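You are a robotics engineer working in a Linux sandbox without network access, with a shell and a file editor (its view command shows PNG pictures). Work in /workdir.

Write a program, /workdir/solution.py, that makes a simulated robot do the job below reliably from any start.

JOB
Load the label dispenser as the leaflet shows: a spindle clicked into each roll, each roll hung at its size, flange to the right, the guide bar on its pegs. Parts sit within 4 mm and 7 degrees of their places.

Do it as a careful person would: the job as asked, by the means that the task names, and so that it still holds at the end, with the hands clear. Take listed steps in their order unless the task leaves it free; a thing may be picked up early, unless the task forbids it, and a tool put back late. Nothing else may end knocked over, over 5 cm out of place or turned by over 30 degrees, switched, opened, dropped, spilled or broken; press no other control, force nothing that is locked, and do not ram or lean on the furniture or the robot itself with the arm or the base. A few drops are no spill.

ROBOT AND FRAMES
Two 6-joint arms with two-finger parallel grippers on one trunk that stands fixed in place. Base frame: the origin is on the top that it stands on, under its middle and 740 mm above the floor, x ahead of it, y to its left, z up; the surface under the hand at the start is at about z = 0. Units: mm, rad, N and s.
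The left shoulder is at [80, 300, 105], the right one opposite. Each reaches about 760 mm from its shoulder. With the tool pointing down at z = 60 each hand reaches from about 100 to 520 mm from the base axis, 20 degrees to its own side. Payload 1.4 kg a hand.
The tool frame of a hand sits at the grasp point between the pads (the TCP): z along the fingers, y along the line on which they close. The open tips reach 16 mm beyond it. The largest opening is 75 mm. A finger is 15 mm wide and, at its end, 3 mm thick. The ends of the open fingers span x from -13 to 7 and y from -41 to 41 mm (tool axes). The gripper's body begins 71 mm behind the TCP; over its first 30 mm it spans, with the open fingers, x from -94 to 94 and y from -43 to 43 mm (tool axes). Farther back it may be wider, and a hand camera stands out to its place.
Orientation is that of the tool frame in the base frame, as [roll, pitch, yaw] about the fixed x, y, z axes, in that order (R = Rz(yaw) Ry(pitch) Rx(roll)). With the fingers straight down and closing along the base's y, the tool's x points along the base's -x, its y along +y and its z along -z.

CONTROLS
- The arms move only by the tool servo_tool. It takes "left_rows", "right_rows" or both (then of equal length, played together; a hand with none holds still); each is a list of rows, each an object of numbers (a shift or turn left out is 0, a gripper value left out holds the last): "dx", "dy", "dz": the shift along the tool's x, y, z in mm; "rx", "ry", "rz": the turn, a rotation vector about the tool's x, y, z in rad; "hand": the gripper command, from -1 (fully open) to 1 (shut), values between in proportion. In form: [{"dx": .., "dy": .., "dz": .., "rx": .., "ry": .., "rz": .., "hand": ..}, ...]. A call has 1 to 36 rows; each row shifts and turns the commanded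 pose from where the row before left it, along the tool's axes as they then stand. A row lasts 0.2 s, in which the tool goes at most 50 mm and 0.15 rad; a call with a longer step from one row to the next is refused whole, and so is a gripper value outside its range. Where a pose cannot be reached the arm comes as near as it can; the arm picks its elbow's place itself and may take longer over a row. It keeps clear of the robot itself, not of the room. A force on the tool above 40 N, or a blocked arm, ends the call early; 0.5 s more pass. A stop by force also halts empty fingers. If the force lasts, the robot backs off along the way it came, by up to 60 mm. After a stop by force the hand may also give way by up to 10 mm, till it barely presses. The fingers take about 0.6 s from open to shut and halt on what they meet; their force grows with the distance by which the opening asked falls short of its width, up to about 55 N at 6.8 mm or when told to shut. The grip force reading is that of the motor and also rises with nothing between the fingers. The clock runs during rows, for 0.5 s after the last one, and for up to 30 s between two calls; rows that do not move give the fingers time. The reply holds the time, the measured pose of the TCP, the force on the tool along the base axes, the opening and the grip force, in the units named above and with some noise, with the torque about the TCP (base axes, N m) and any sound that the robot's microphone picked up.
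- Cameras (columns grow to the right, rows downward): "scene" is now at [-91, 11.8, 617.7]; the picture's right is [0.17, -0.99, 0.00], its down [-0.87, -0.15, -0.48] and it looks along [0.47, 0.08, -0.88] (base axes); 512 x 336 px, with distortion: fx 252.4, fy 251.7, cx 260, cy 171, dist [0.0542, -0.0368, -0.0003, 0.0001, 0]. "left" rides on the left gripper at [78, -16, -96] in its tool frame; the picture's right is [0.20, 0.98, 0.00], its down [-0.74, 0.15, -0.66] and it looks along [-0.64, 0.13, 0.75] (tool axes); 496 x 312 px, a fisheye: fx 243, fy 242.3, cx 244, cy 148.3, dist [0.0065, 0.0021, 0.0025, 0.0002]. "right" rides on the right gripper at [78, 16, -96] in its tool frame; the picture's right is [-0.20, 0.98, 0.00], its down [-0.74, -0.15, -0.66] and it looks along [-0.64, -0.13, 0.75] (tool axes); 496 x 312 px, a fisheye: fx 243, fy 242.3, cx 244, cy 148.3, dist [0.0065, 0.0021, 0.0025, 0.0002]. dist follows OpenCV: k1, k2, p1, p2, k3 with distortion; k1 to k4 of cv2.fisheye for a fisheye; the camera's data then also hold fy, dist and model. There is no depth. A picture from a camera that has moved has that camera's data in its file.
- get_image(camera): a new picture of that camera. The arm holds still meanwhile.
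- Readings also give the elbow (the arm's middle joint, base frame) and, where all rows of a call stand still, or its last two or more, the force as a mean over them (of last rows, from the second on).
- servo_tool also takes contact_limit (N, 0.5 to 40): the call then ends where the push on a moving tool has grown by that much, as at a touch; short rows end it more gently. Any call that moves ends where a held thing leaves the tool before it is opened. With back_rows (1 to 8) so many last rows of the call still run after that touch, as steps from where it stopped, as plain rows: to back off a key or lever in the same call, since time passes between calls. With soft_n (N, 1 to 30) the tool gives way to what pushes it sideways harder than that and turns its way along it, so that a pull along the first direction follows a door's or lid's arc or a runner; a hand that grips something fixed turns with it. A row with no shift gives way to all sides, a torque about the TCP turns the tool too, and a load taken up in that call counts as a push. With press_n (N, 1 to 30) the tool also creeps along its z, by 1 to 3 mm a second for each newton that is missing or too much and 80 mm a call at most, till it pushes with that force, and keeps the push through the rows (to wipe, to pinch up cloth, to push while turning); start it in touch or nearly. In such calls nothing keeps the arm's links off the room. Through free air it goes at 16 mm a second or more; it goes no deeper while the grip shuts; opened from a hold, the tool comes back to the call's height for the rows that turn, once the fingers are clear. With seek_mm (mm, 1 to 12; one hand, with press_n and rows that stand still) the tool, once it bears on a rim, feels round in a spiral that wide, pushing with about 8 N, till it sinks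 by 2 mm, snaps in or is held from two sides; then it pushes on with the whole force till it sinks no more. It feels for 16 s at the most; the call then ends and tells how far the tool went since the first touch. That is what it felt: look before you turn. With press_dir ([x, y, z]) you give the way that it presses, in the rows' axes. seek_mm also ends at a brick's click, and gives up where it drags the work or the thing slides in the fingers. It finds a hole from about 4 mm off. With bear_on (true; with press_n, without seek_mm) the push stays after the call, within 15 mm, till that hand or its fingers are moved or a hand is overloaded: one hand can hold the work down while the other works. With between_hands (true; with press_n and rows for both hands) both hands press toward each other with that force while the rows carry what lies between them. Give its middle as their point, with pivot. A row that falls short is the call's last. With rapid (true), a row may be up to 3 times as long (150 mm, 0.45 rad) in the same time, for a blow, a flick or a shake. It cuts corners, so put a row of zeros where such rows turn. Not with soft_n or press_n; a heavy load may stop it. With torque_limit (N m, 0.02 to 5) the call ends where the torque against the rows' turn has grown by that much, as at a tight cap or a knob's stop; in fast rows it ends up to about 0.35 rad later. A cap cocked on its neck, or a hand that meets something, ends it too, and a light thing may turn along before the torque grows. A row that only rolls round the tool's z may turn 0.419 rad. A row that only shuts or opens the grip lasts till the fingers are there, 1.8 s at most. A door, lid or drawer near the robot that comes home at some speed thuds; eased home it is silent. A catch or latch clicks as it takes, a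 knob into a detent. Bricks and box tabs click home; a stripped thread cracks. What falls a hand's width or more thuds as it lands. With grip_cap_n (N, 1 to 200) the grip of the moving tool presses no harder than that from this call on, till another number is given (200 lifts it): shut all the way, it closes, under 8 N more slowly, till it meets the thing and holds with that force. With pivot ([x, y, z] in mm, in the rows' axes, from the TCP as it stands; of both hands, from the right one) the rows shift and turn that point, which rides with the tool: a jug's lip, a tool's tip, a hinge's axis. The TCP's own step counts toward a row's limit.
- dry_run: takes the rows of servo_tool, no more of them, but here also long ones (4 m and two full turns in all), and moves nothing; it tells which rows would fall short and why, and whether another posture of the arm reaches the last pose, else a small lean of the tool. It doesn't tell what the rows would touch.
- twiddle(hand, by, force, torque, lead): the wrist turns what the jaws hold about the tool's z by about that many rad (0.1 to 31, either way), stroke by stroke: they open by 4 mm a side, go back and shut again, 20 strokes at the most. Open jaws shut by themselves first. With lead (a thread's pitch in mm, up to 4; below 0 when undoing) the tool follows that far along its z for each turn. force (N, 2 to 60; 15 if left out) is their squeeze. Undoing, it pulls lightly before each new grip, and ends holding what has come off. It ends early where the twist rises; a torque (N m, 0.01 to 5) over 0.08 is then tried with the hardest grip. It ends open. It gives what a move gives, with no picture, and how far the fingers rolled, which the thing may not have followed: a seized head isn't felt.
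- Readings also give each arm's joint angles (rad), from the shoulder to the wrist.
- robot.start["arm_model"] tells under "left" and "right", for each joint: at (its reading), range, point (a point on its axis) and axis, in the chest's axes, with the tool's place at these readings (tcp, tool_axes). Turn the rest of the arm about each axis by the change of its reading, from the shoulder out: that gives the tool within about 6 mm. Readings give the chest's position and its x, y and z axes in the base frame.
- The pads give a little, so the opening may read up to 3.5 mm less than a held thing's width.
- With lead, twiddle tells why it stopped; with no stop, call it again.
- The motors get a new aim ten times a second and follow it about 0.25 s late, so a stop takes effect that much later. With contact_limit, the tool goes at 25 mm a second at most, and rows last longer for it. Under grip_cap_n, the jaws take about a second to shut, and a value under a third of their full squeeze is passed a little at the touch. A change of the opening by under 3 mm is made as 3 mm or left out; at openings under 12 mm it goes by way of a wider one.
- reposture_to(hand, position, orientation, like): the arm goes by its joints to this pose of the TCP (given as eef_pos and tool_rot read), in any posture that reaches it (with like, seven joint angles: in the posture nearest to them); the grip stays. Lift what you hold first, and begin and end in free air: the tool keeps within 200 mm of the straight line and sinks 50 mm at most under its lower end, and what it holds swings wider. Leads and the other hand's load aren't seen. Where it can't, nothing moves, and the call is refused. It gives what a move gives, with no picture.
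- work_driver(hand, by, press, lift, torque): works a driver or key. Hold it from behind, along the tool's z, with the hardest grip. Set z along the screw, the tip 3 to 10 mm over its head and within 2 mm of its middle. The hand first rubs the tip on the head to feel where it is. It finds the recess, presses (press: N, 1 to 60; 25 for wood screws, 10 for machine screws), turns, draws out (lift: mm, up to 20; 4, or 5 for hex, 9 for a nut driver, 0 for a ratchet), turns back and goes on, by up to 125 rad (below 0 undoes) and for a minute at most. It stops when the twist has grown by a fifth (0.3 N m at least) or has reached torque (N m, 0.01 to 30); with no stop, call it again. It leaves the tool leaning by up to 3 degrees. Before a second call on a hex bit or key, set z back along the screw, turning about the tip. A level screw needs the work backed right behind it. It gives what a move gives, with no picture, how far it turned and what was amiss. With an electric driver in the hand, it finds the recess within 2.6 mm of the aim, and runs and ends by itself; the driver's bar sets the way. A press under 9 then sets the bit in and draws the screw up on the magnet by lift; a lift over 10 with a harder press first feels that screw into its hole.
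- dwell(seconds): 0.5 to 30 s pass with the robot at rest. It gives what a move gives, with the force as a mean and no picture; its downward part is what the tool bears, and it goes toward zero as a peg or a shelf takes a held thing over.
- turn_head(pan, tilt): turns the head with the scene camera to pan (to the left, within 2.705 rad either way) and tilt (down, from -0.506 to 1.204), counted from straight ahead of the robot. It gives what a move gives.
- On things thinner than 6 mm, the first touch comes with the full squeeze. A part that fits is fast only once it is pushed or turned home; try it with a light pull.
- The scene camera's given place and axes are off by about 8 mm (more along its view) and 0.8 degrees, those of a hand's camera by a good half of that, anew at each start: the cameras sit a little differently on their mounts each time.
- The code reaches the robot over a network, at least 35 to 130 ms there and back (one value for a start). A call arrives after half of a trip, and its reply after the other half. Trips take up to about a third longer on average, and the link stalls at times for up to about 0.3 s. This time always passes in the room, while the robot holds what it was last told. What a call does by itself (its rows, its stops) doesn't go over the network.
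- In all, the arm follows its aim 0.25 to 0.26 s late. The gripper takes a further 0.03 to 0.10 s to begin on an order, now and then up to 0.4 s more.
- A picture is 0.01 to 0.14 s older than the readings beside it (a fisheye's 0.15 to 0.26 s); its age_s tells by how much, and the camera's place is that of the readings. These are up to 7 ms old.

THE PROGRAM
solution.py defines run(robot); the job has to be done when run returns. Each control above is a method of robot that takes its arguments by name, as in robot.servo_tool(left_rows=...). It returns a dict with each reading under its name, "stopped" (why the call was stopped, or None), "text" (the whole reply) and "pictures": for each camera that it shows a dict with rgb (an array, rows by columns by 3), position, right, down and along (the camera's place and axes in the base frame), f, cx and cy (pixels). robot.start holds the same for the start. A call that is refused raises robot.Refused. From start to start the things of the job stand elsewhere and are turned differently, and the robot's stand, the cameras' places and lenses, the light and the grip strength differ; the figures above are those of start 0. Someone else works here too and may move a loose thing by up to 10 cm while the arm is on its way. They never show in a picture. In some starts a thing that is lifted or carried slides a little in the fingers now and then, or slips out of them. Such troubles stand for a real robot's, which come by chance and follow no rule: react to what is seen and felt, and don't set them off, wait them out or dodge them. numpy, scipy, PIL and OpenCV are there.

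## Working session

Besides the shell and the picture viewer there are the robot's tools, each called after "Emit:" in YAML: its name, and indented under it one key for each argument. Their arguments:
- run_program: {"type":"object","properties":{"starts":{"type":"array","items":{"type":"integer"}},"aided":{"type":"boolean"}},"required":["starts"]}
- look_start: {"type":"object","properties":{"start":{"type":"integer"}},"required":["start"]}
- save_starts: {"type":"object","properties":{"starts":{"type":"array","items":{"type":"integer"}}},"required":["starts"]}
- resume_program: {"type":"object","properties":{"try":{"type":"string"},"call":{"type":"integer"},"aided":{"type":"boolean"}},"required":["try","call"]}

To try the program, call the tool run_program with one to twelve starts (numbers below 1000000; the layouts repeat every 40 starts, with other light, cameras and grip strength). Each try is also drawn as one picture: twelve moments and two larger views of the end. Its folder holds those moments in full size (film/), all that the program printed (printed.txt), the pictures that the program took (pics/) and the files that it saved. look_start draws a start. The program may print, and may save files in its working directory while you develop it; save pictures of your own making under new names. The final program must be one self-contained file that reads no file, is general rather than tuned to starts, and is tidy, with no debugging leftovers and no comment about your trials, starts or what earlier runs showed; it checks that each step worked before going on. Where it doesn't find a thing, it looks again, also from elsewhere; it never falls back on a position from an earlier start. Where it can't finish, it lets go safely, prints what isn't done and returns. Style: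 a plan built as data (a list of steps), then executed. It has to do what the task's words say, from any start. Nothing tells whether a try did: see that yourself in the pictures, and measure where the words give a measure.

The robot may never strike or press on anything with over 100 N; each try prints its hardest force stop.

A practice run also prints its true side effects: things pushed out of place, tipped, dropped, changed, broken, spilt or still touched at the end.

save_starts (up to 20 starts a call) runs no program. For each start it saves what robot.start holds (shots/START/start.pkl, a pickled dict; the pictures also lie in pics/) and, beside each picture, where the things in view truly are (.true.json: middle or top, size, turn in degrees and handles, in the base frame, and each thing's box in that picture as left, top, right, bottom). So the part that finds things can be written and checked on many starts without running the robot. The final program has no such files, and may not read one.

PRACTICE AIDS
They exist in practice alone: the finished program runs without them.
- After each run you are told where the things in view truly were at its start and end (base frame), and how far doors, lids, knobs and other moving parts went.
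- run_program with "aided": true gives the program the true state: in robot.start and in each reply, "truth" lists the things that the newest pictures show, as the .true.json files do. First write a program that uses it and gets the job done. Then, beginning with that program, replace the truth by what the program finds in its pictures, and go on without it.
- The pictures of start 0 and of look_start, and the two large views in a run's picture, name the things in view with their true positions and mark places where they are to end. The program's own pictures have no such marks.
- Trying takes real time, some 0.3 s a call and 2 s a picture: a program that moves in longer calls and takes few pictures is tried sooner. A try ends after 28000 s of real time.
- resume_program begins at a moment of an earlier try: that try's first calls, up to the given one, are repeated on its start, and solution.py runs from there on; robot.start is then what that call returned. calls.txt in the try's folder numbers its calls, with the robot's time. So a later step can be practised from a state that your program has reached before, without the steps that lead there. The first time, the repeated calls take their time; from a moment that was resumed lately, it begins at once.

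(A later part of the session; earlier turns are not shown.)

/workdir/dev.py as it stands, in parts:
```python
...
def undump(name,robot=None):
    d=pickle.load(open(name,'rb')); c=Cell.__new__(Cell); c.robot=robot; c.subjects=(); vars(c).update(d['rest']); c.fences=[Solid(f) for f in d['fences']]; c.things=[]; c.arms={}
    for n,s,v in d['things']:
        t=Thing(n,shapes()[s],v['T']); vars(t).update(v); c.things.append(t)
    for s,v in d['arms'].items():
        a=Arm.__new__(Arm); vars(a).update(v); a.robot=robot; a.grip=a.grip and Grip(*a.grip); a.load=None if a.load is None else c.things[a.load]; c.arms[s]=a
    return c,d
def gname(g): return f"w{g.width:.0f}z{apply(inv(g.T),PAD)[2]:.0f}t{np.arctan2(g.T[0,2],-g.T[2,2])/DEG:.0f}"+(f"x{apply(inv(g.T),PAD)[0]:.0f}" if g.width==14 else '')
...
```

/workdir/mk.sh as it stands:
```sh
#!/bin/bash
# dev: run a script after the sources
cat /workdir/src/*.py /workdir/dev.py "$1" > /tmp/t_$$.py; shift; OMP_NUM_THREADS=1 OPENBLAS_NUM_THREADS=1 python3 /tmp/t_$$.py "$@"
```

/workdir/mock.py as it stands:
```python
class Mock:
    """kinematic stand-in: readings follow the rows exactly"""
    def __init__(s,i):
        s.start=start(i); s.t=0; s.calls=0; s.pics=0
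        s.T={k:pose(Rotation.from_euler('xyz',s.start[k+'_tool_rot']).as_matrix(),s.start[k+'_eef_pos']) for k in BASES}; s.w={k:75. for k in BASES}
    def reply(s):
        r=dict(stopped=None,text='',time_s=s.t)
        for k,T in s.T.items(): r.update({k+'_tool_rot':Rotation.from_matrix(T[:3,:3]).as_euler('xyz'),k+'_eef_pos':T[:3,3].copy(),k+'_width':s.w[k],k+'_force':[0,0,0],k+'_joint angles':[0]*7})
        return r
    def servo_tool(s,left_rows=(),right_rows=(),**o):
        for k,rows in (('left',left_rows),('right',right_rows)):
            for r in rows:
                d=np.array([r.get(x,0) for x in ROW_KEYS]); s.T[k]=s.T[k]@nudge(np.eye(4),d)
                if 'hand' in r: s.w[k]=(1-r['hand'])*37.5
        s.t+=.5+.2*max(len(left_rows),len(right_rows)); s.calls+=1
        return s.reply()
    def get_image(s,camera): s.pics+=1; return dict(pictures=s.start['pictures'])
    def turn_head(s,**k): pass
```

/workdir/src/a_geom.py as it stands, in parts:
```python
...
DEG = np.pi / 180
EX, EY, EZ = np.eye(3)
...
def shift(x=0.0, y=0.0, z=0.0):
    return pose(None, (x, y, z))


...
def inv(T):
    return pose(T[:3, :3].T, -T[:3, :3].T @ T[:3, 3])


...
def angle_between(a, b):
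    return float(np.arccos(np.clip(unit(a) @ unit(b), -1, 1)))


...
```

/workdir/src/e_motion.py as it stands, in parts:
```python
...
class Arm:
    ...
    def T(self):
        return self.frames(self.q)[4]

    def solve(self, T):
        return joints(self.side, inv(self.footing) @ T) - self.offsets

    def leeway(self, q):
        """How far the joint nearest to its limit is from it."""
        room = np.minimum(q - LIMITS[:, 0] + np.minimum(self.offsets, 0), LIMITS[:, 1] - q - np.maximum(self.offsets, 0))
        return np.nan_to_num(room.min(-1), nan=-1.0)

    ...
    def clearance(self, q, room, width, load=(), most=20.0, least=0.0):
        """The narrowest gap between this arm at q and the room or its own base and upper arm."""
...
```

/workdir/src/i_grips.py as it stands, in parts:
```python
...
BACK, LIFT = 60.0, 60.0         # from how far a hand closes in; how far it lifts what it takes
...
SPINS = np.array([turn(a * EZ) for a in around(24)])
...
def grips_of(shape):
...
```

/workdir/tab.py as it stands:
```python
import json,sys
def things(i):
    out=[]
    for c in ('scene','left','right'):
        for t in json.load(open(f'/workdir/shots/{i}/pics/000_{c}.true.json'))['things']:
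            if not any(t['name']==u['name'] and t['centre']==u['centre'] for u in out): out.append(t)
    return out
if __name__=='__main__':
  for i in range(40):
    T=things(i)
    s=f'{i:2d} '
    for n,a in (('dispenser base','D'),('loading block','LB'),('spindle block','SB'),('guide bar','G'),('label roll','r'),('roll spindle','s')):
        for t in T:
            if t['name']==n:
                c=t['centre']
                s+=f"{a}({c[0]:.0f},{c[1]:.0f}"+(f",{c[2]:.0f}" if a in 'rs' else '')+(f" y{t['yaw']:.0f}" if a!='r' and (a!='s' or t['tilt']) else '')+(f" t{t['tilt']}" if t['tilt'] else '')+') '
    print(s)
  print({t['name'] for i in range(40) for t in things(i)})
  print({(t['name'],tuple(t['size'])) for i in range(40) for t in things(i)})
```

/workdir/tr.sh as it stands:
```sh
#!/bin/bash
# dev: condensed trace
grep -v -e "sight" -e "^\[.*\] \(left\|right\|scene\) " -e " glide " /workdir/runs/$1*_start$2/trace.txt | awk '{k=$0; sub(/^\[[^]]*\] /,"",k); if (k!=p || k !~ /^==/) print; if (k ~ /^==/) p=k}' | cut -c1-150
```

View /workdir/v/a.png

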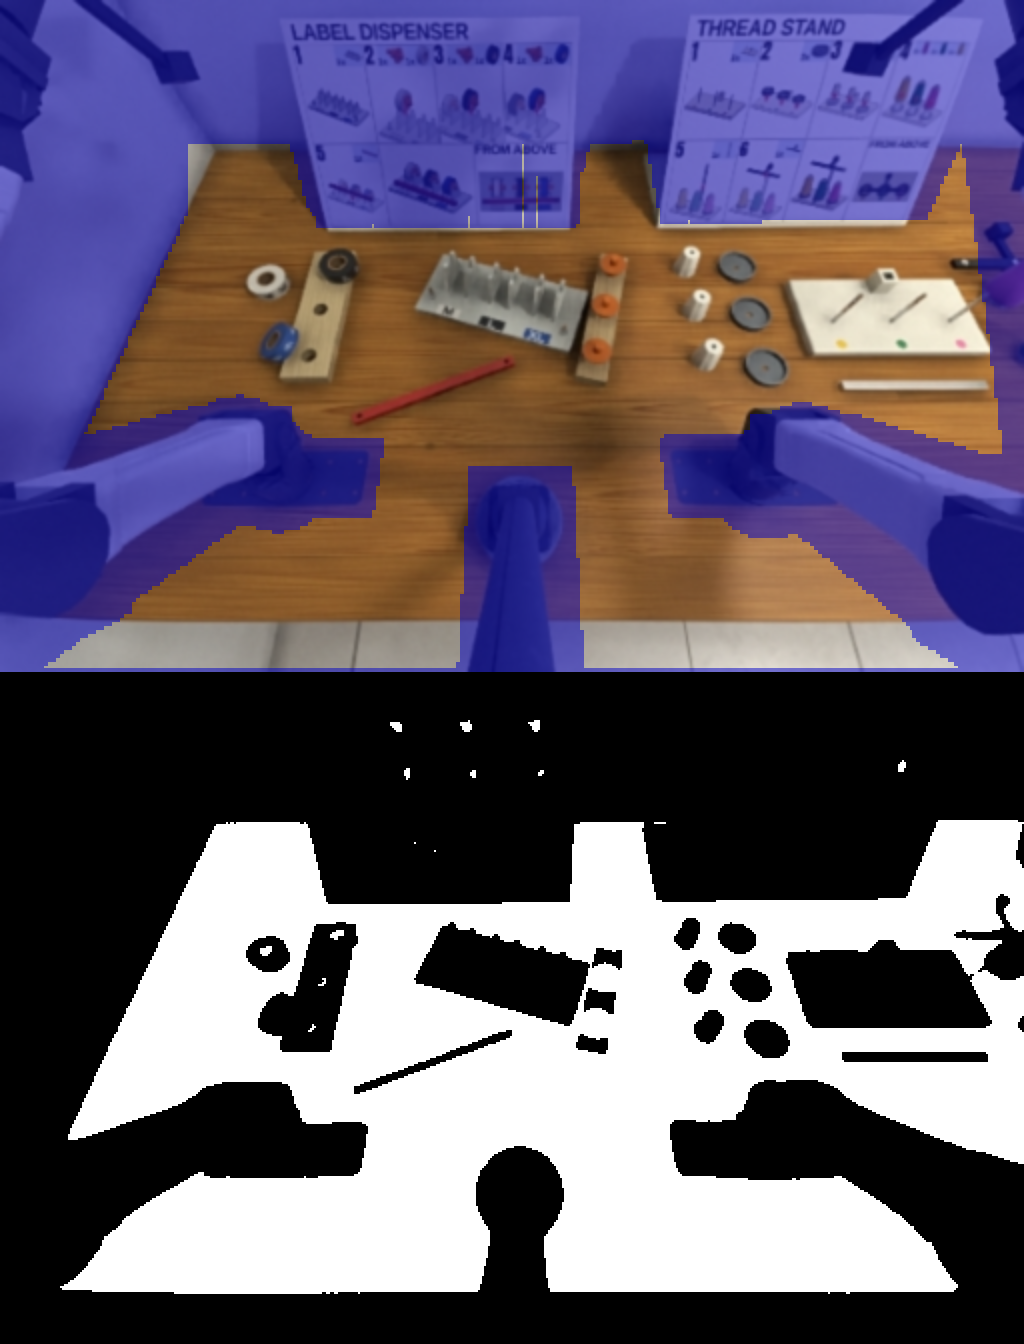

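```bash
cd /workdir && ./tr.sh 022 5 | grep -v -e lower | tail -42; ./tr.sh 022 4 | grep -e TEXT -e TROUBLE -e circle -e swept -e "take" -e "put " -e pass
```

```text
[288s c144 p144] white roll pass>R w56z3t90 c2.8
[299s c149 p149]   in hand 0.79 [-0.52  0.01  1.02  0.27  0.19  0.01] err [-0.9 -1.8  0.5] t58
[300s c151 p151]   pass 0.79 [-2.32  2.12 -0.68  0.38  0.57 -0.19] [-1.25  1.72 -2.05  0.25  0.67 -0.46]
[308s c156 p151]   shut right 54.8
[312s c160 p160]   in hand 0.71 [ 0.37 -0.6   1.31 -0.    0.35 -0.01] err [-2.  -0.3 -2.3] t58
[316s c161 p160] white roll put R w56z2t90 tilt0 c1.3
[323s c164 p164]   in hand 0.75 [-0.22  0.    0.03 -0.   -0.24 -0.18] err [-2.6  1.2  0.3] t90
[326s c167 p167]   in hand 0.75 [ 0.08  0.03 -0.11 -0.   -0.05  0.01] err [-2.6  1.3  0.1] t90
[343s c181 p181] == lay roll L on the loading block
[343s c181 p181] black roll take L w56z3t0 tilt0 c1.6
[362s c190 p186]   shut left 54.0
[367s c194 p194]   in hand 0.81 [ 1.01 -0.62 -1.9  -0.17 -0.65 -0.  ] err [-1.4  0.8  1.4] t1
[367s c194 p194] black roll put L w56z1t1 tilt1 c1.2
[374s c197 p197]   in hand 0.8 [ 0.46 -0.08 -0.56  0.04  0.47 -0.  ] err [-0.6  0.2  1.4] t1
[386s c207 p207] == stand a spindle in roll L
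[386s c207 p207] spindle take R w12z23t-45 tilt22 c1.7
[405s c216 p212]   shut right 10.4
[410s c220 p220]   in hand 0.83 [ 0.27 -0.75 -0.17  0.18  0.63 -0.18] err [-0.8 -1.1 -0.1] t67
[410s c220 p220] spindle put R w12z23t-46 tilt46 c1.5
[418s c223 p223]   in hand 0.65 [-0.34  0.2   0.54 -0.21 -0.07  0.21] err [-2.7  2.9  2.5] t1
[421s c226 p226]   in hand 0.65 [ 0.08 -0.03 -0.06  0.05  0.09 -0.05] err [-3.7  2.8  3.2] t1
[442s c244 p244] == click the spindle into roll L
[459s c253 p249]   shut left 10.4
[462s c254 p249]     TEXT None ['heard: snap']
[462s c254 p249]   press 18 [-0.9   0.49 29.77] [ 4.9 -1.9 18.6]
[466s c257 p249] == hang roll L at its size
[466s c257 p249] black roll take L w12z22t0 tilt1 c0.7
[478s c265 p261]   shut left 10.4
[482s c269 p269]   in hand 0.77 [-1.08 -0.65  0.1  -0.14 -2.44 -0.  ] err [-0.5  0.5  0.3] t0
[482s c269 p269] black roll pass>R w56z3t90 c2.8
[494s c274 p274]   in hand 0.76 [-0.05  0.16  0.02 -0.61  0.58 -0.02] err [-0.6 -1.5  0.7] t58
[495s c276 p276]   pass 0.69 [-1.54  2.48 -1.42  0.06  0.98 -1.03] [-1.78  2.63 -2.7   0.67  1.68 -1.08]
[502s c281 p276]   shut right 54.4
[507s c285 p285]   in hand 0.77 [ 0.54 -0.6  -0.18  0.    0.3   0.31] err [-2.1 -0.1 -1.5] t58
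[510s c286 p285] black roll put R w56z2t90 tilt0 c0.9
[517s c289 p289]   in hand 0.78 [-0.32 -0.01  0.28 -0.    0.09 -0.05] err [-1.9  1.5 -1. ] t90
[520s c292 p292]   in hand 0.79 [ 0.01 -0.02  0.    0.   -0.06  0.01] err [-2.1  1.5 -0.6] t90
[537s c306 p306] == lay roll XL on the loading block
[537s c306 p306] TROUBLE no grip serves to move the blue roll
[559s c318 p318] TROUBLE no grip serves to move the blue roll
[576s c326 p326] TROUBLE no grip serves to move the blue roll
[594s c335 p335] TROUBLE no grip serves to move the blue roll
[179s c67 p67] spindle take L w12z23t-60 tilt27 c3.1
[195s c79 p79] spindle put L w12z22t-60 tilt60 c2.2
[235s c106 p101]     TEXT None ['heard: snap']
[239s c109 p101] white roll take L w12z23t15 tilt15 c1.0
[262s c124 p124] white roll pass>R w56z1t75 c3.2
[278s c131 p131]   pass 0.75 [-2.58  2.19  0.69 -0.41  0.9  -1.11] [-2.16  2.4  -0.27  0.03 -0.22  0.16]
[293s c140 p139] white roll put R w56z3t73 tilt17 c1.1
[325s c164 p164] black roll take L w56z3t0 tilt0 c1.5
[347s c177 p177] black roll put L w56z1t1 tilt1 c1.2
[375s c190 p190] spindle take L w12z23t-30 tilt30 c1.1
[404s c211 p211] spindle put L w12z21t-28 tilt28 c1.0
[439s c237 p231]     TEXT None ['heard: snap']
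[440s c238 p231]     TEXT stopped in row 1 (left hand): the force on the tool passed its limit at 40 N (the readings are from after the stop); the com
[443s c240 p231] black roll take L w12z22t0 tilt0 c0.7
[460s c252 p252] black roll pass>R w56z3t90 c2.8
[473s c259 p259]   pass 0.68 [-1.09  2.07 -0.76 -0.01  0.83 -0.91] [-1.15  2.26 -1.    0.32  1.38 -1.11]
[491s c272 p271] black roll put R w56z5t89 tilt15 c3.4
[517s c291 p291] blue roll take L w56z3t0 tilt0 c1.5
[540s c304 p304] blue roll put L w56z3t-0 tilt0 c0.9
[553s c313 p313] spindle take R w12z23t-60 tilt7 c0.8
[578s c329 p329] spindle put R w12z22t-61 tilt61 c2.2
[622s c357 p351]     TEXT None ['heard: snap']
[626s c360 p351] blue roll take L w12z22t0 tilt0 c0.7
[644s c372 p372] blue roll pass>R w56z3t90 c2.8
[658s c379 p379]   pass 0.72 [-0.3   2.62 -0.53 -0.23  0.15 -0.42] [-0.68  2.54 -0.9   0.18  1.19 -1.06]
[673s c389 p388] blue roll put R w56z4t90 tilt0 c1.0
[704s c413 p413] == put the guide bar on its pegs
[714s c417 p417] guide bar take L w14z4t30x112 tilt30 c2.8
[732s c429 p429] guide bar put L w14z5t31x112 tilt31 c2.2
[750s c442 p435]    swept (0, np.float64(-0.22250957819954068)) [-0.63 -0.62  9.67]
[752s c443 p435]    swept (1.6, np.float64(0.4176682691767593)) [-0.82  0.43  9.53]
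[757s c444 p435]    swept (-1.6, np.float64(-0.39936427100283284)) [0.79 0.03 7.1 ]
```

View /workdir/runs/022_start5/film.png

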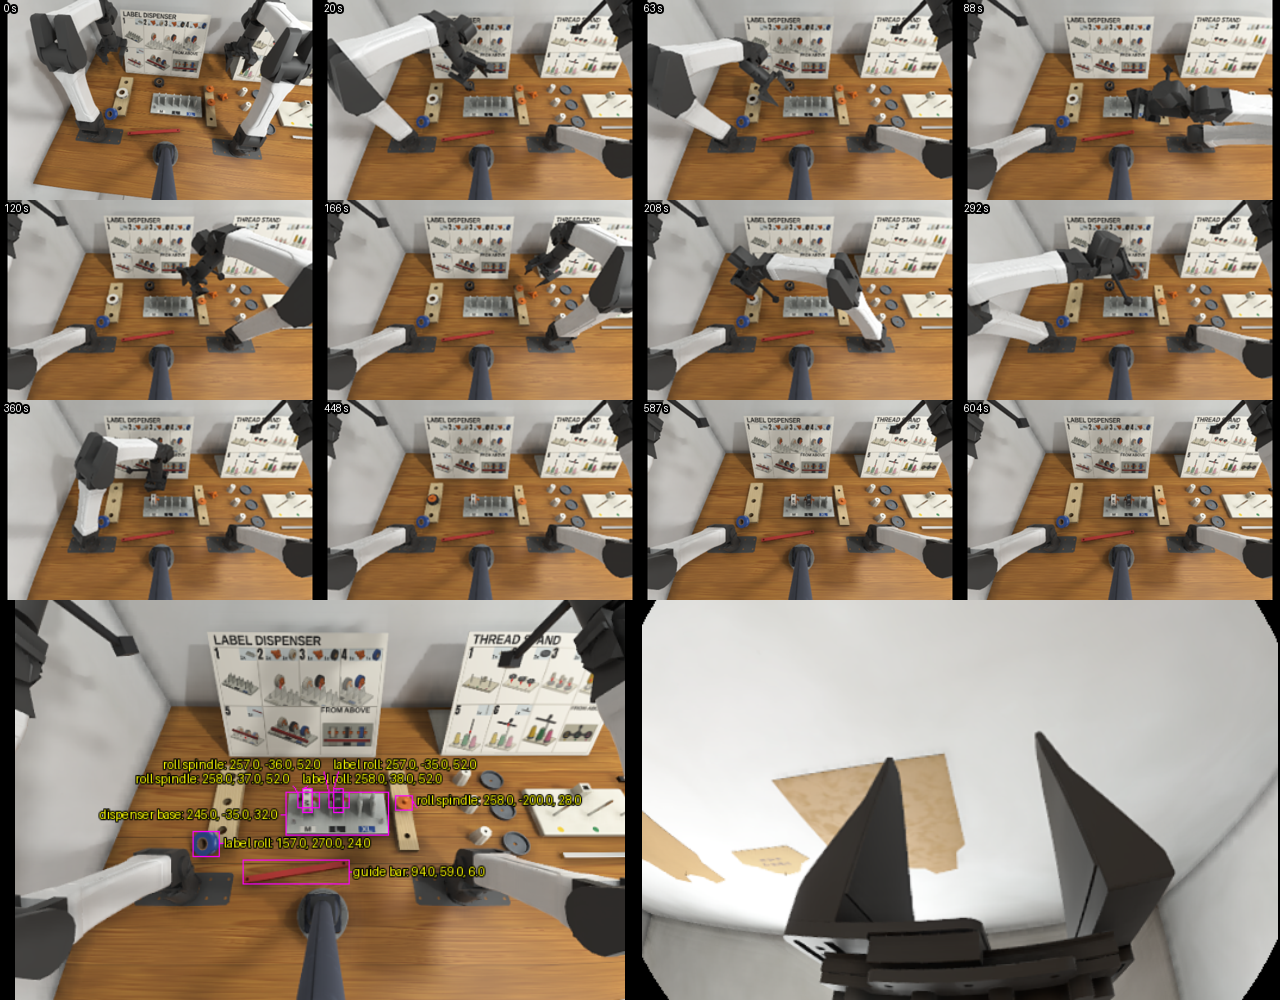

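```bash
cd /workdir && grep -A8 "c23[1-9] \|c240 " runs/022_start4/trace.txt | cut -c1-400 | head -20; sed -n 236,241p runs/022_start4/calls.txt | cut -c1-200; cat > t1.py <<'E'
c,_=undump('runs/022_start5/cell_306.pkl')
th=c['blue roll']; print(th.T.round(2), c['loading block'].T[:3,3])
room=c.room(th)
for g in grips_of(th.shape):
  for arm in c.arms.values():
    poses = th.T @ SPINS @ inv(g.T)
    paths = [poses, poses @ shift(0, 0, -25), poses @ shift(0, 0, -BACK), shift(0, 0, 25) @ poses, shift(0, 0, LIFT) @ poses]
    P = arm.solve(np.array(paths)); lw=arm.leeway(P)
    out=[]
    for k in np.flatnonzero(lw[0]>0.0):
        cl=[arm.clearance(P[s%5,k],room,w,(),8,-99) if lw[s%5,k]>0 else -99 for s,w in enumerate([g.opening]*3+[g.width]*3)]
        if cl[0]>-2: out.append((k,lw[:,k].round(2).tolist(),np.round(cl,1).tolist(),round(angle_between(poses[k][:3,2],-EZ)/DEG)))
    for o in out: print(arm.side,gname(g),*o)
E
./mk.sh t1.py | head -60
```

```text
[430s c231 p231]   sight loading block 0.9 [318.83 277.46   1.09] 0 err [-1.2  0.5  1.1] t0
[430s c231 p231]   sight spindle 0.83 [321.29 279.23  31.47] 2 err [0.3 0.2 0.5] t0
[437s c236 p231]   shut left 10.6
[439s c237 p231]     TEXT None ['heard: snap']
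[439s c237 p231]   press 18 [-1.43 -0.44 27.99] [ 3.3 -0.1 18.6]
[440s c238 p231]     TEXT stopped in row 1 (left hand): the force on the tool passed its limit at 40 N (the readings are from after the stop); the commanded pose is now the measured one []
[443s c240 p231] == hang roll L at its size
[443s c240 p231] black roll take L w12z22t0 tilt0 c0.7
[449s c244 p244]   sight loading block 0.88 [320.51 278.11   0.77] 0 err [0.5 1.1 0.8] t0
[449s c244 p244]   sight black roll 0.73 [321.51 280.31  28.64] 2 err [0.5 1.3 0.6] t0
[455s c248 p244]   shut left 10.3
[460s c252 p252]   in hand 0.75 [-0.02  0.28  1.14 -0.3  -2.29 -0.01] err [1.  0.2 0.4] t0
[460s c252 p252] == hang roll L at its size
[460s c252 p252] black roll pass>R w56z3t90 c2.8
[471s c257 p257]   in hand 0.74 [-0.47  0.07  0.01 -0.37  0.52 -0.02] err [-1.6 -0.2  0. ] t57
[473s c259 p259]   pass 0.68 [-1.09  2.07 -0.76 -0.01  0.83 -0.91] [-1.15  2.26 -1.    0.32  1.38 -1.11]
236 436.8 s servo_tool
237 439.3 s servo_tool
238 440.2 s servo_tool
239 442.2 s servo_tool
240 443.0 s reposture_to
241 445.5 s servo_tool
[[  0.89   0.07  -0.46 158.46]
 [  0.1    0.94   0.33 264.67]
 [  0.45  -0.34   0.83  24.32]
 [  0.     0.     0.     1.  ]] [271.17 243.67   1.29]
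right w56z-4t-75 8 [0.84, 0.9, 0.96, 0.78, 0.67] [-1.0, 8.0, 8.0, 8.0, 8.0, 0.8] 44
right w56z-4t-75 9 [0.4, 0.41, 0.41, 0.3, 0.07] [4.1, 8.0, 8.0, 8.0, 8.0, 4.6] 41
right w56z-6t-60 8 [0.46, 0.5, 0.53, 0.36, 0.15] [-1.0, 8.0, 8.0, 8.0, 8.0, 0.8] 31
right w56z0t-75 7 [1.1, 1.18, 1.27, 1.05, 0.97] [0.2, 8.0, 8.0, 8.0, 8.0, 0.2] 50
right w56z0t-75 8 [0.85, 0.9, 0.95, 0.79, 0.67] [5.7, 8.0, 8.0, 8.0, 8.0, 4.6] 44
right w56z0t-75 9 [0.39, 0.4, 0.39, 0.28, 0.04] [8.0, 8.0, 8.0, 8.0, 8.0, 5.6] 41
right w56z0t-60 7 [0.74, 0.79, 0.85, 0.66, 0.53] [1.4, 5.3, 8.0, 3.9, 6.8, 3.3] 37
right w56z0t-60 8 [0.45, 0.49, 0.51, 0.34, 0.12] [6.2, 8.0, 8.0, 8.0, 8.0, 4.4] 31
left w56z0t60 0 [0.23, 0.13, -0.01, 0.13, -0.02] [2.1, 8.0, -99.0, 0.6, -99.0, 2.1] 36
left w56z0t60 22 [0.28, 0.18, 0.04, 0.17, 0.02] [-1.6, 7.0, 8.0, -1.2, 1.9, -1.6] 26
left w56z0t60 23 [0.26, 0.15, 0.02, 0.15, 0.0] [1.3, 8.0, 8.0, 0.9, 2.9, 1.3] 30
right w56z3t-75 7 [1.09, 1.17, 1.26, 1.04, 0.96] [2.7, 8.0, 8.0, 8.0, 8.0, 2.7] 50
right w56z3t-75 8 [0.84, 0.89, 0.94, 0.77, 0.66] [8.0, 8.0, 8.0, 8.0, 8.0, 6.1] 44
right w56z3t-75 9 [0.38, 0.39, 0.37, 0.26, -0.0] [8.0, 8.0, 8.0, 8.0, -99.0, 7.8] 41
right w56z3t-60 7 [0.72, 0.78, 0.84, 0.65, 0.52] [2.5, 4.7, 8.0, 3.1, 6.1, 2.5] 37
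right w56z3t-60 8 [0.43, 0.47, 0.49, 0.32, 0.09] [8.0, 8.0, 8.0, 8.0, 8.0, 5.5] 31
left w56z3t60 0 [0.22, 0.12, -0.02, 0.12, -0.03] [0.7, 8.0, -99.0, -0.5, -99.0, 0.7] 36
left w56z3t60 23 [0.25, 0.14, 0.01, 0.14, -0.01] [-0.1, 8.0, 8.0, -0.2, -99.0, -0.1] 30
left w56z3t75 20 [0.2, 0.1, -0.04, 0.1, -0.05] [-1.1, -0.7, -99.0, -2.0, -99.0, -0.8] 44
right w56z6t-75 7 [1.09, 1.16, 1.25, 1.03, 0.94] [5.2, 8.0, 8.0, 8.0, 8.0, 5.2] 50
right w56z6t-75 8 [0.83, 0.88, 0.93, 0.76, 0.65] [8, 8, 8, 8, 8, 8] 44
right w56z6t-75 9 [0.36, 0.37, 0.36, 0.24, -0.05] [8, 8, 8, 8, -99, 8] 41
right w56z6t-60 7 [0.71, 0.77, 0.82, 0.63, 0.5] [1.7, 4.0, 8.0, 2.3, 5.4, 1.7] 37
right w56z6t-60 8 [0.42, 0.45, 0.48, 0.3, 0.05] [8.0, 8.0, 8.0, 8.0, 8.0, 6.8] 31
left w56z6t60 0 [0.21, 0.11, -0.03, 0.11, -0.04] [-0.7, 7.6, -99.0, -1.5, -99.0, -0.7] 36
left w56z6t60 23 [0.24, 0.13, -0.0, 0.13, -0.02] [-1.4, 7.2, -99.0, -1.2, -99.0, -1.4] 30
left w56z6t75 20 [0.19, 0.09, -0.05, 0.09, -0.06] [-0.3, 1.5, -99.0, -3.4, -99.0, -0.3] 44
left w56z6t75 21 [0.17, 0.07, -0.07, 0.07, -0.07] [-0.4, 8.0, -99.0, 2.5, -99.0, -0.4] 41
right w56z-3t-75 8 [0.86, 0.91, 0.96, 0.8, 0.69] [3.2, 8.0, 8.0, 8.0, 8.0, 2.7] 44
right w56z-3t-75 9 [0.41, 0.42, 0.41, 0.3, 0.07] [8.0, 8.0, 8.0, 8.0, 8.0, 4.5] 41
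right w56z-3t-60 7 [0.75, 0.81, 0.87, 0.68, 0.55] [-1.0, 6.0, 8.0, 4.7, 7.4, 1.7] 37
right w56z-3t-60 8 [0.47, 0.5, 0.53, 0.37, 0.16] [3.7, 8.0, 8.0, 8.0, 8.0, 2.2] 31
left w56z-3t60 0 [0.24, 0.14, 0.0, 0.14, -0.01] [0.2, 8.0, 8.0, 1.7, -99.0, 0.2] 36
left w56z-3t60 22 [0.29, 0.19, 0.05, 0.18, 0.03] [-0.2, 8.0, 8.0, -0.1, 2.6, -0.2] 26
left w56z-3t60 23 [0.27, 0.16, 0.03, 0.16, 0.01] [2.8, 8.0, 8.0, 2.0, 3.7, 2.0] 30
right w56z-3t60 21 [0.0, 0.02, 0.05, 0.0, 0.0] [4.0, 8.0, 8.0, 8.0, 8.0, 2.1] 26
```

```bash
cd /workdir && cat pl.py dry.py ed.py; grep -n "failures" src/*.py; cat sv.py | head -50
```

```text
exec(open('/workdir/mock.py').read())
sys.path.insert(0,'/workdir')
from tab import things as alltruth
def layout(i):
    """true poses; the lean directions come from the saved scene picture"""
    f=f'/workdir/lay/{i}.pkl'
    r=Mock(i)
    if os.path.exists(f): c=undump(f,r)[0]
    else:
        c=Cell(r); sh=Shot('scene',r.start['pictures']['scene'],{s:(a.q,75) for s,a in c.arms.items()}); c.fences=fences(c.view(sh)); c.fences[1]=box((-400,900),(640,900),(0,900))
        c.things=[]; rolls=list(ROLLS); T=alltruth(i)
        for t in T:
            P=shift(*t['centre'])@turn(t['yaw']*DEG*EZ); n=t['name']
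            if n=='dispenser base': c.things.append(Thing('dispenser',DISPENSER,P@shift(0,12.5,-32)))
            if 'block' in n: c.things.append(Thing(n,LOADING_BLOCK if n[0]=='l' else SPINDLE_BLOCK,P@shift(0,0,-9)@turn(np.pi/2*EZ)))
            if n=='guide bar': c.things.append(Thing(n,BAR,P))
            if 'cone' in n: c.things.append(Thing(n,CONE if 'holder' in n else DISH,P))
        for t in T:
            p=np.array(t['centre'],float); n=t['name']
            if n=='label roll':
                k=rolls.pop(0); B=Room(c.solids()); opts=[frame(p,heading(a,t['tilt']*DEG)) for a in around(72)]
                P=max(opts,key=lambda P:B.clearance([(l,P) for l in limbs_of(ROLLS[k])],99,-99)); c.things.append(Thing(k+' roll',ROLLS[k],P))
            if n=='roll spindle':
                w=c.view(sh); opts=[frame(p,heading(a,t['tilt']*DEG)) for a in around(36)]
                P=max(opts,key=lambda P:match(w,SPINDLE,P,25)[0]); c.things.append(Thing('spindle',SPINDLE,P))
        os.makedirs('/workdir/lay',exist_ok=True); dump(c,f)
    for a in c.arms.values(): a.friction=np.zeros(6); a.move([HOME])
    for t in c.things: t.near=True
    return c
exec(open('/workdir/pl.py').read())
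def dry(c,thing,goal):
    out=[]
    for _ in range(8):
        try: step=Planner(c,thing,goal).next_step()
        except Trouble as e: out.append('FAIL'); break
        out.append(say(c,thing,step))
        try:
            if isinstance(step,Meeting):
                g=step.giver; t=c.other(g); c.park(t); c.go(g,step.posture); t.open_to(step.taken.opening); T=g.T@step.between; c.go(t,t.solve(T@shift(0,0,-BACK))); t.glide(T); t.open_to(step.taken.width); t.load,t.grip=thing,step.taken; let_go(g); c.park(g)
            elif not c.holder(thing):
                a=step.arm; a.open_to(step.grip.opening); hover(c,a,step.T@shift(0,0,-BACK)); a.glide(step.T); a.open_to(step.grip.width); a.load,a.grip=thing,step.grip; a.glide(shift(0,0,LIFT)@a.T)
            else:
                a=step.arm; hover(c,a,shift(0,0,LIFT)@step.T); a.glide(step.T); thing.T=a.T@a.grip.T; let_go(a); break
        except Trouble as e: out.append('FAIL '+str(e)); break
    for a in c.arms.values(): a.load=None; a.move([HOME])
    thing.T=goal.pose(); return ' > '.join(out)
for i in map(int,sys.argv[1:]):
    c=layout(i); t0=time.time(); print('==',i)
    LB=c['loading block']; D=c['dispenser']
    for k,colour in enumerate(ROLLS):
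        r=c[colour+' roll']; holes=[shift(x,0,28) for x in (0,-80,80)]
        free=[h for h in holes if all(norm((t.T-LB.T@h)[:2,3])>59 for t in c.things if t.shape in ROLLS.values() and t is not r)] or holes
        print(' roll',dry(c,r,Goal(LB,free[0],8)),round(time.time()-t0)); r.T=frame(r.T[:3,3],EZ)
        s=c['spindle']; print(' spin',round(s.T[2,2],1),dry(c,s,Goal(r,shift(0,0,5),40)),round(time.time()-t0)); c.things.remove(s); r.shape=LOADED[colour]
        print(' hang',dry(c,r,Goal(D,shift(72*k-72,0,SLOT_HEIGHT)@turn(np.pi/2*EY),42)),round(time.time()-t0))
    print(' bar',dry(c,c['guide bar'],Goal(D,shift(0,-40,36.5),14)),round(time.time()-t0))
def sub(f,a,b,n=1):
    f=f if '.' in f else [x for x in __import__('glob').glob('/workdir/src/*.py') if x.split('/')[-1][0]==f][0]
    s=open(f).read(); assert a in s,(f,a); open(f,'w').write(s.replace(a,b) if n==0 else s.replace(a,b,n))
def cut(f,a,b,new):
    f=f if '.' in f else [x for x in __import__('glob').glob('/workdir/src/*.py') if x.split('/')[-1][0]==f][0]
    s=open(f).read(); i=s.index(a); j=s.index(b,i) if b else len(s); open(f,'w').write(s[:i]+new+s[j:])
src/c_things.py:71:        self.failures, self.viewed = 0, []      # troubles with it; postures from which it was inspected
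src/g_cell.py:231:            return near or not thing.failures
src/i_grips.py:66:    room, chance = cell.room(thing), np.random.default_rng(thing.failures)
src/i_grips.py:69:    takes = [take._replace(cost=take.cost + chance.uniform(0, thing.failures / 2)) for take in takes]
src/k_steps.py:77:    spindle = min(spindles, key=lambda s: (not cell.holder(s), s.T is None, s.failures, s not in cell.subjects,
src/k_steps.py:178:        thing.failures, thing.near = thing.failures + 1, False
sys.path.insert(0,'/workdir')
from tab import things as alltruth
class R: pass
def truepose(t):
    T=shift(*t['centre'])@turn(t['yaw']*DEG*EZ)
    return T@shift(0,12.5,-32) if t['name']=='dispenser base' else T
def scenes(a):
    i=int(a.split('start')[1].split('/')[0]) if 'start' in a else int(a)
    r=R(); r.start=start(i%40); c=Cell(r)
    if 'start' in a:
        q=np.array([0,-.5,2.0,.3,np.pi/2,0]) if '007' in a else HOME
        p=picture(sorted(glob.glob(f'runs/{a}/pics/*_scene.png'))[1]); c.woods['scene']=wood_tones(p); sh=Shot('scene',p,{s:(q,75) for s in BASES})
    else: sh=Shot('scene',r.start['pictures']['scene'],{s:(a.q,75) for s,a in c.arms.items()})
    c.fences=fences(c.view(sh))
    if 'start' not in a: c.fences[1]=box((-400,900),(640,900),(0,900))
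    return i%40,c,c.view(sh)
ims=[]
for a in sys.argv[1:]:
    t0=time.time(); i,c,w=scenes(a); O=c.fences+STAND; T=alltruth(i); im=None; out=f'{i}:'
    N={DISPENSER:'dispenser base',LOADING_BLOCK:'loading block',SPINDLE_BLOCK:'spindle block',BAR:'guide bar',SPINDLE:'roll spindle',CONE:'cone holder',DISH:'cone dish'}
    for group in ([DISPENSER],[BAR],[LOADING_BLOCK],[SPINDLE_BLOCK],[*ROLLS.values()]+[SPINDLE]*3+[CONE]*3+[DISH]*3):
        S=find(w,group,Room(O)); new=[]
        for s,shape in zip(S,group):
            out+=' '+shape_name(shape)[:2]
            if not s: out+='--'; continue
            new+=Thing('',shape,s.T).solids(); name=N.get(shape,'label roll')
            d=[(norm(truepose(t)[:2,3]-s.T[:2,3]),t) for t in T if t['name']==name]; d,t=min(d,key=lambda x:x[0]) if d else (-1,None)
            out+=f'({100*s.score:.0f},{d:.0f}'+(f",t{angle_between(s.T[:3,2],EZ)/DEG:.0f}/{t['tilt']}" if KINDS[shape].allowed is LOOSE else '')+')'
            im=draw(w,shape,s.T,2,im)
        O=O+new; w=w.behind(new,0)
    print(out,round(time.time()-t0,1)); ims.append(im[60:520])
cv2.imwrite('v/a.png',grid(ims[:6],2))
```

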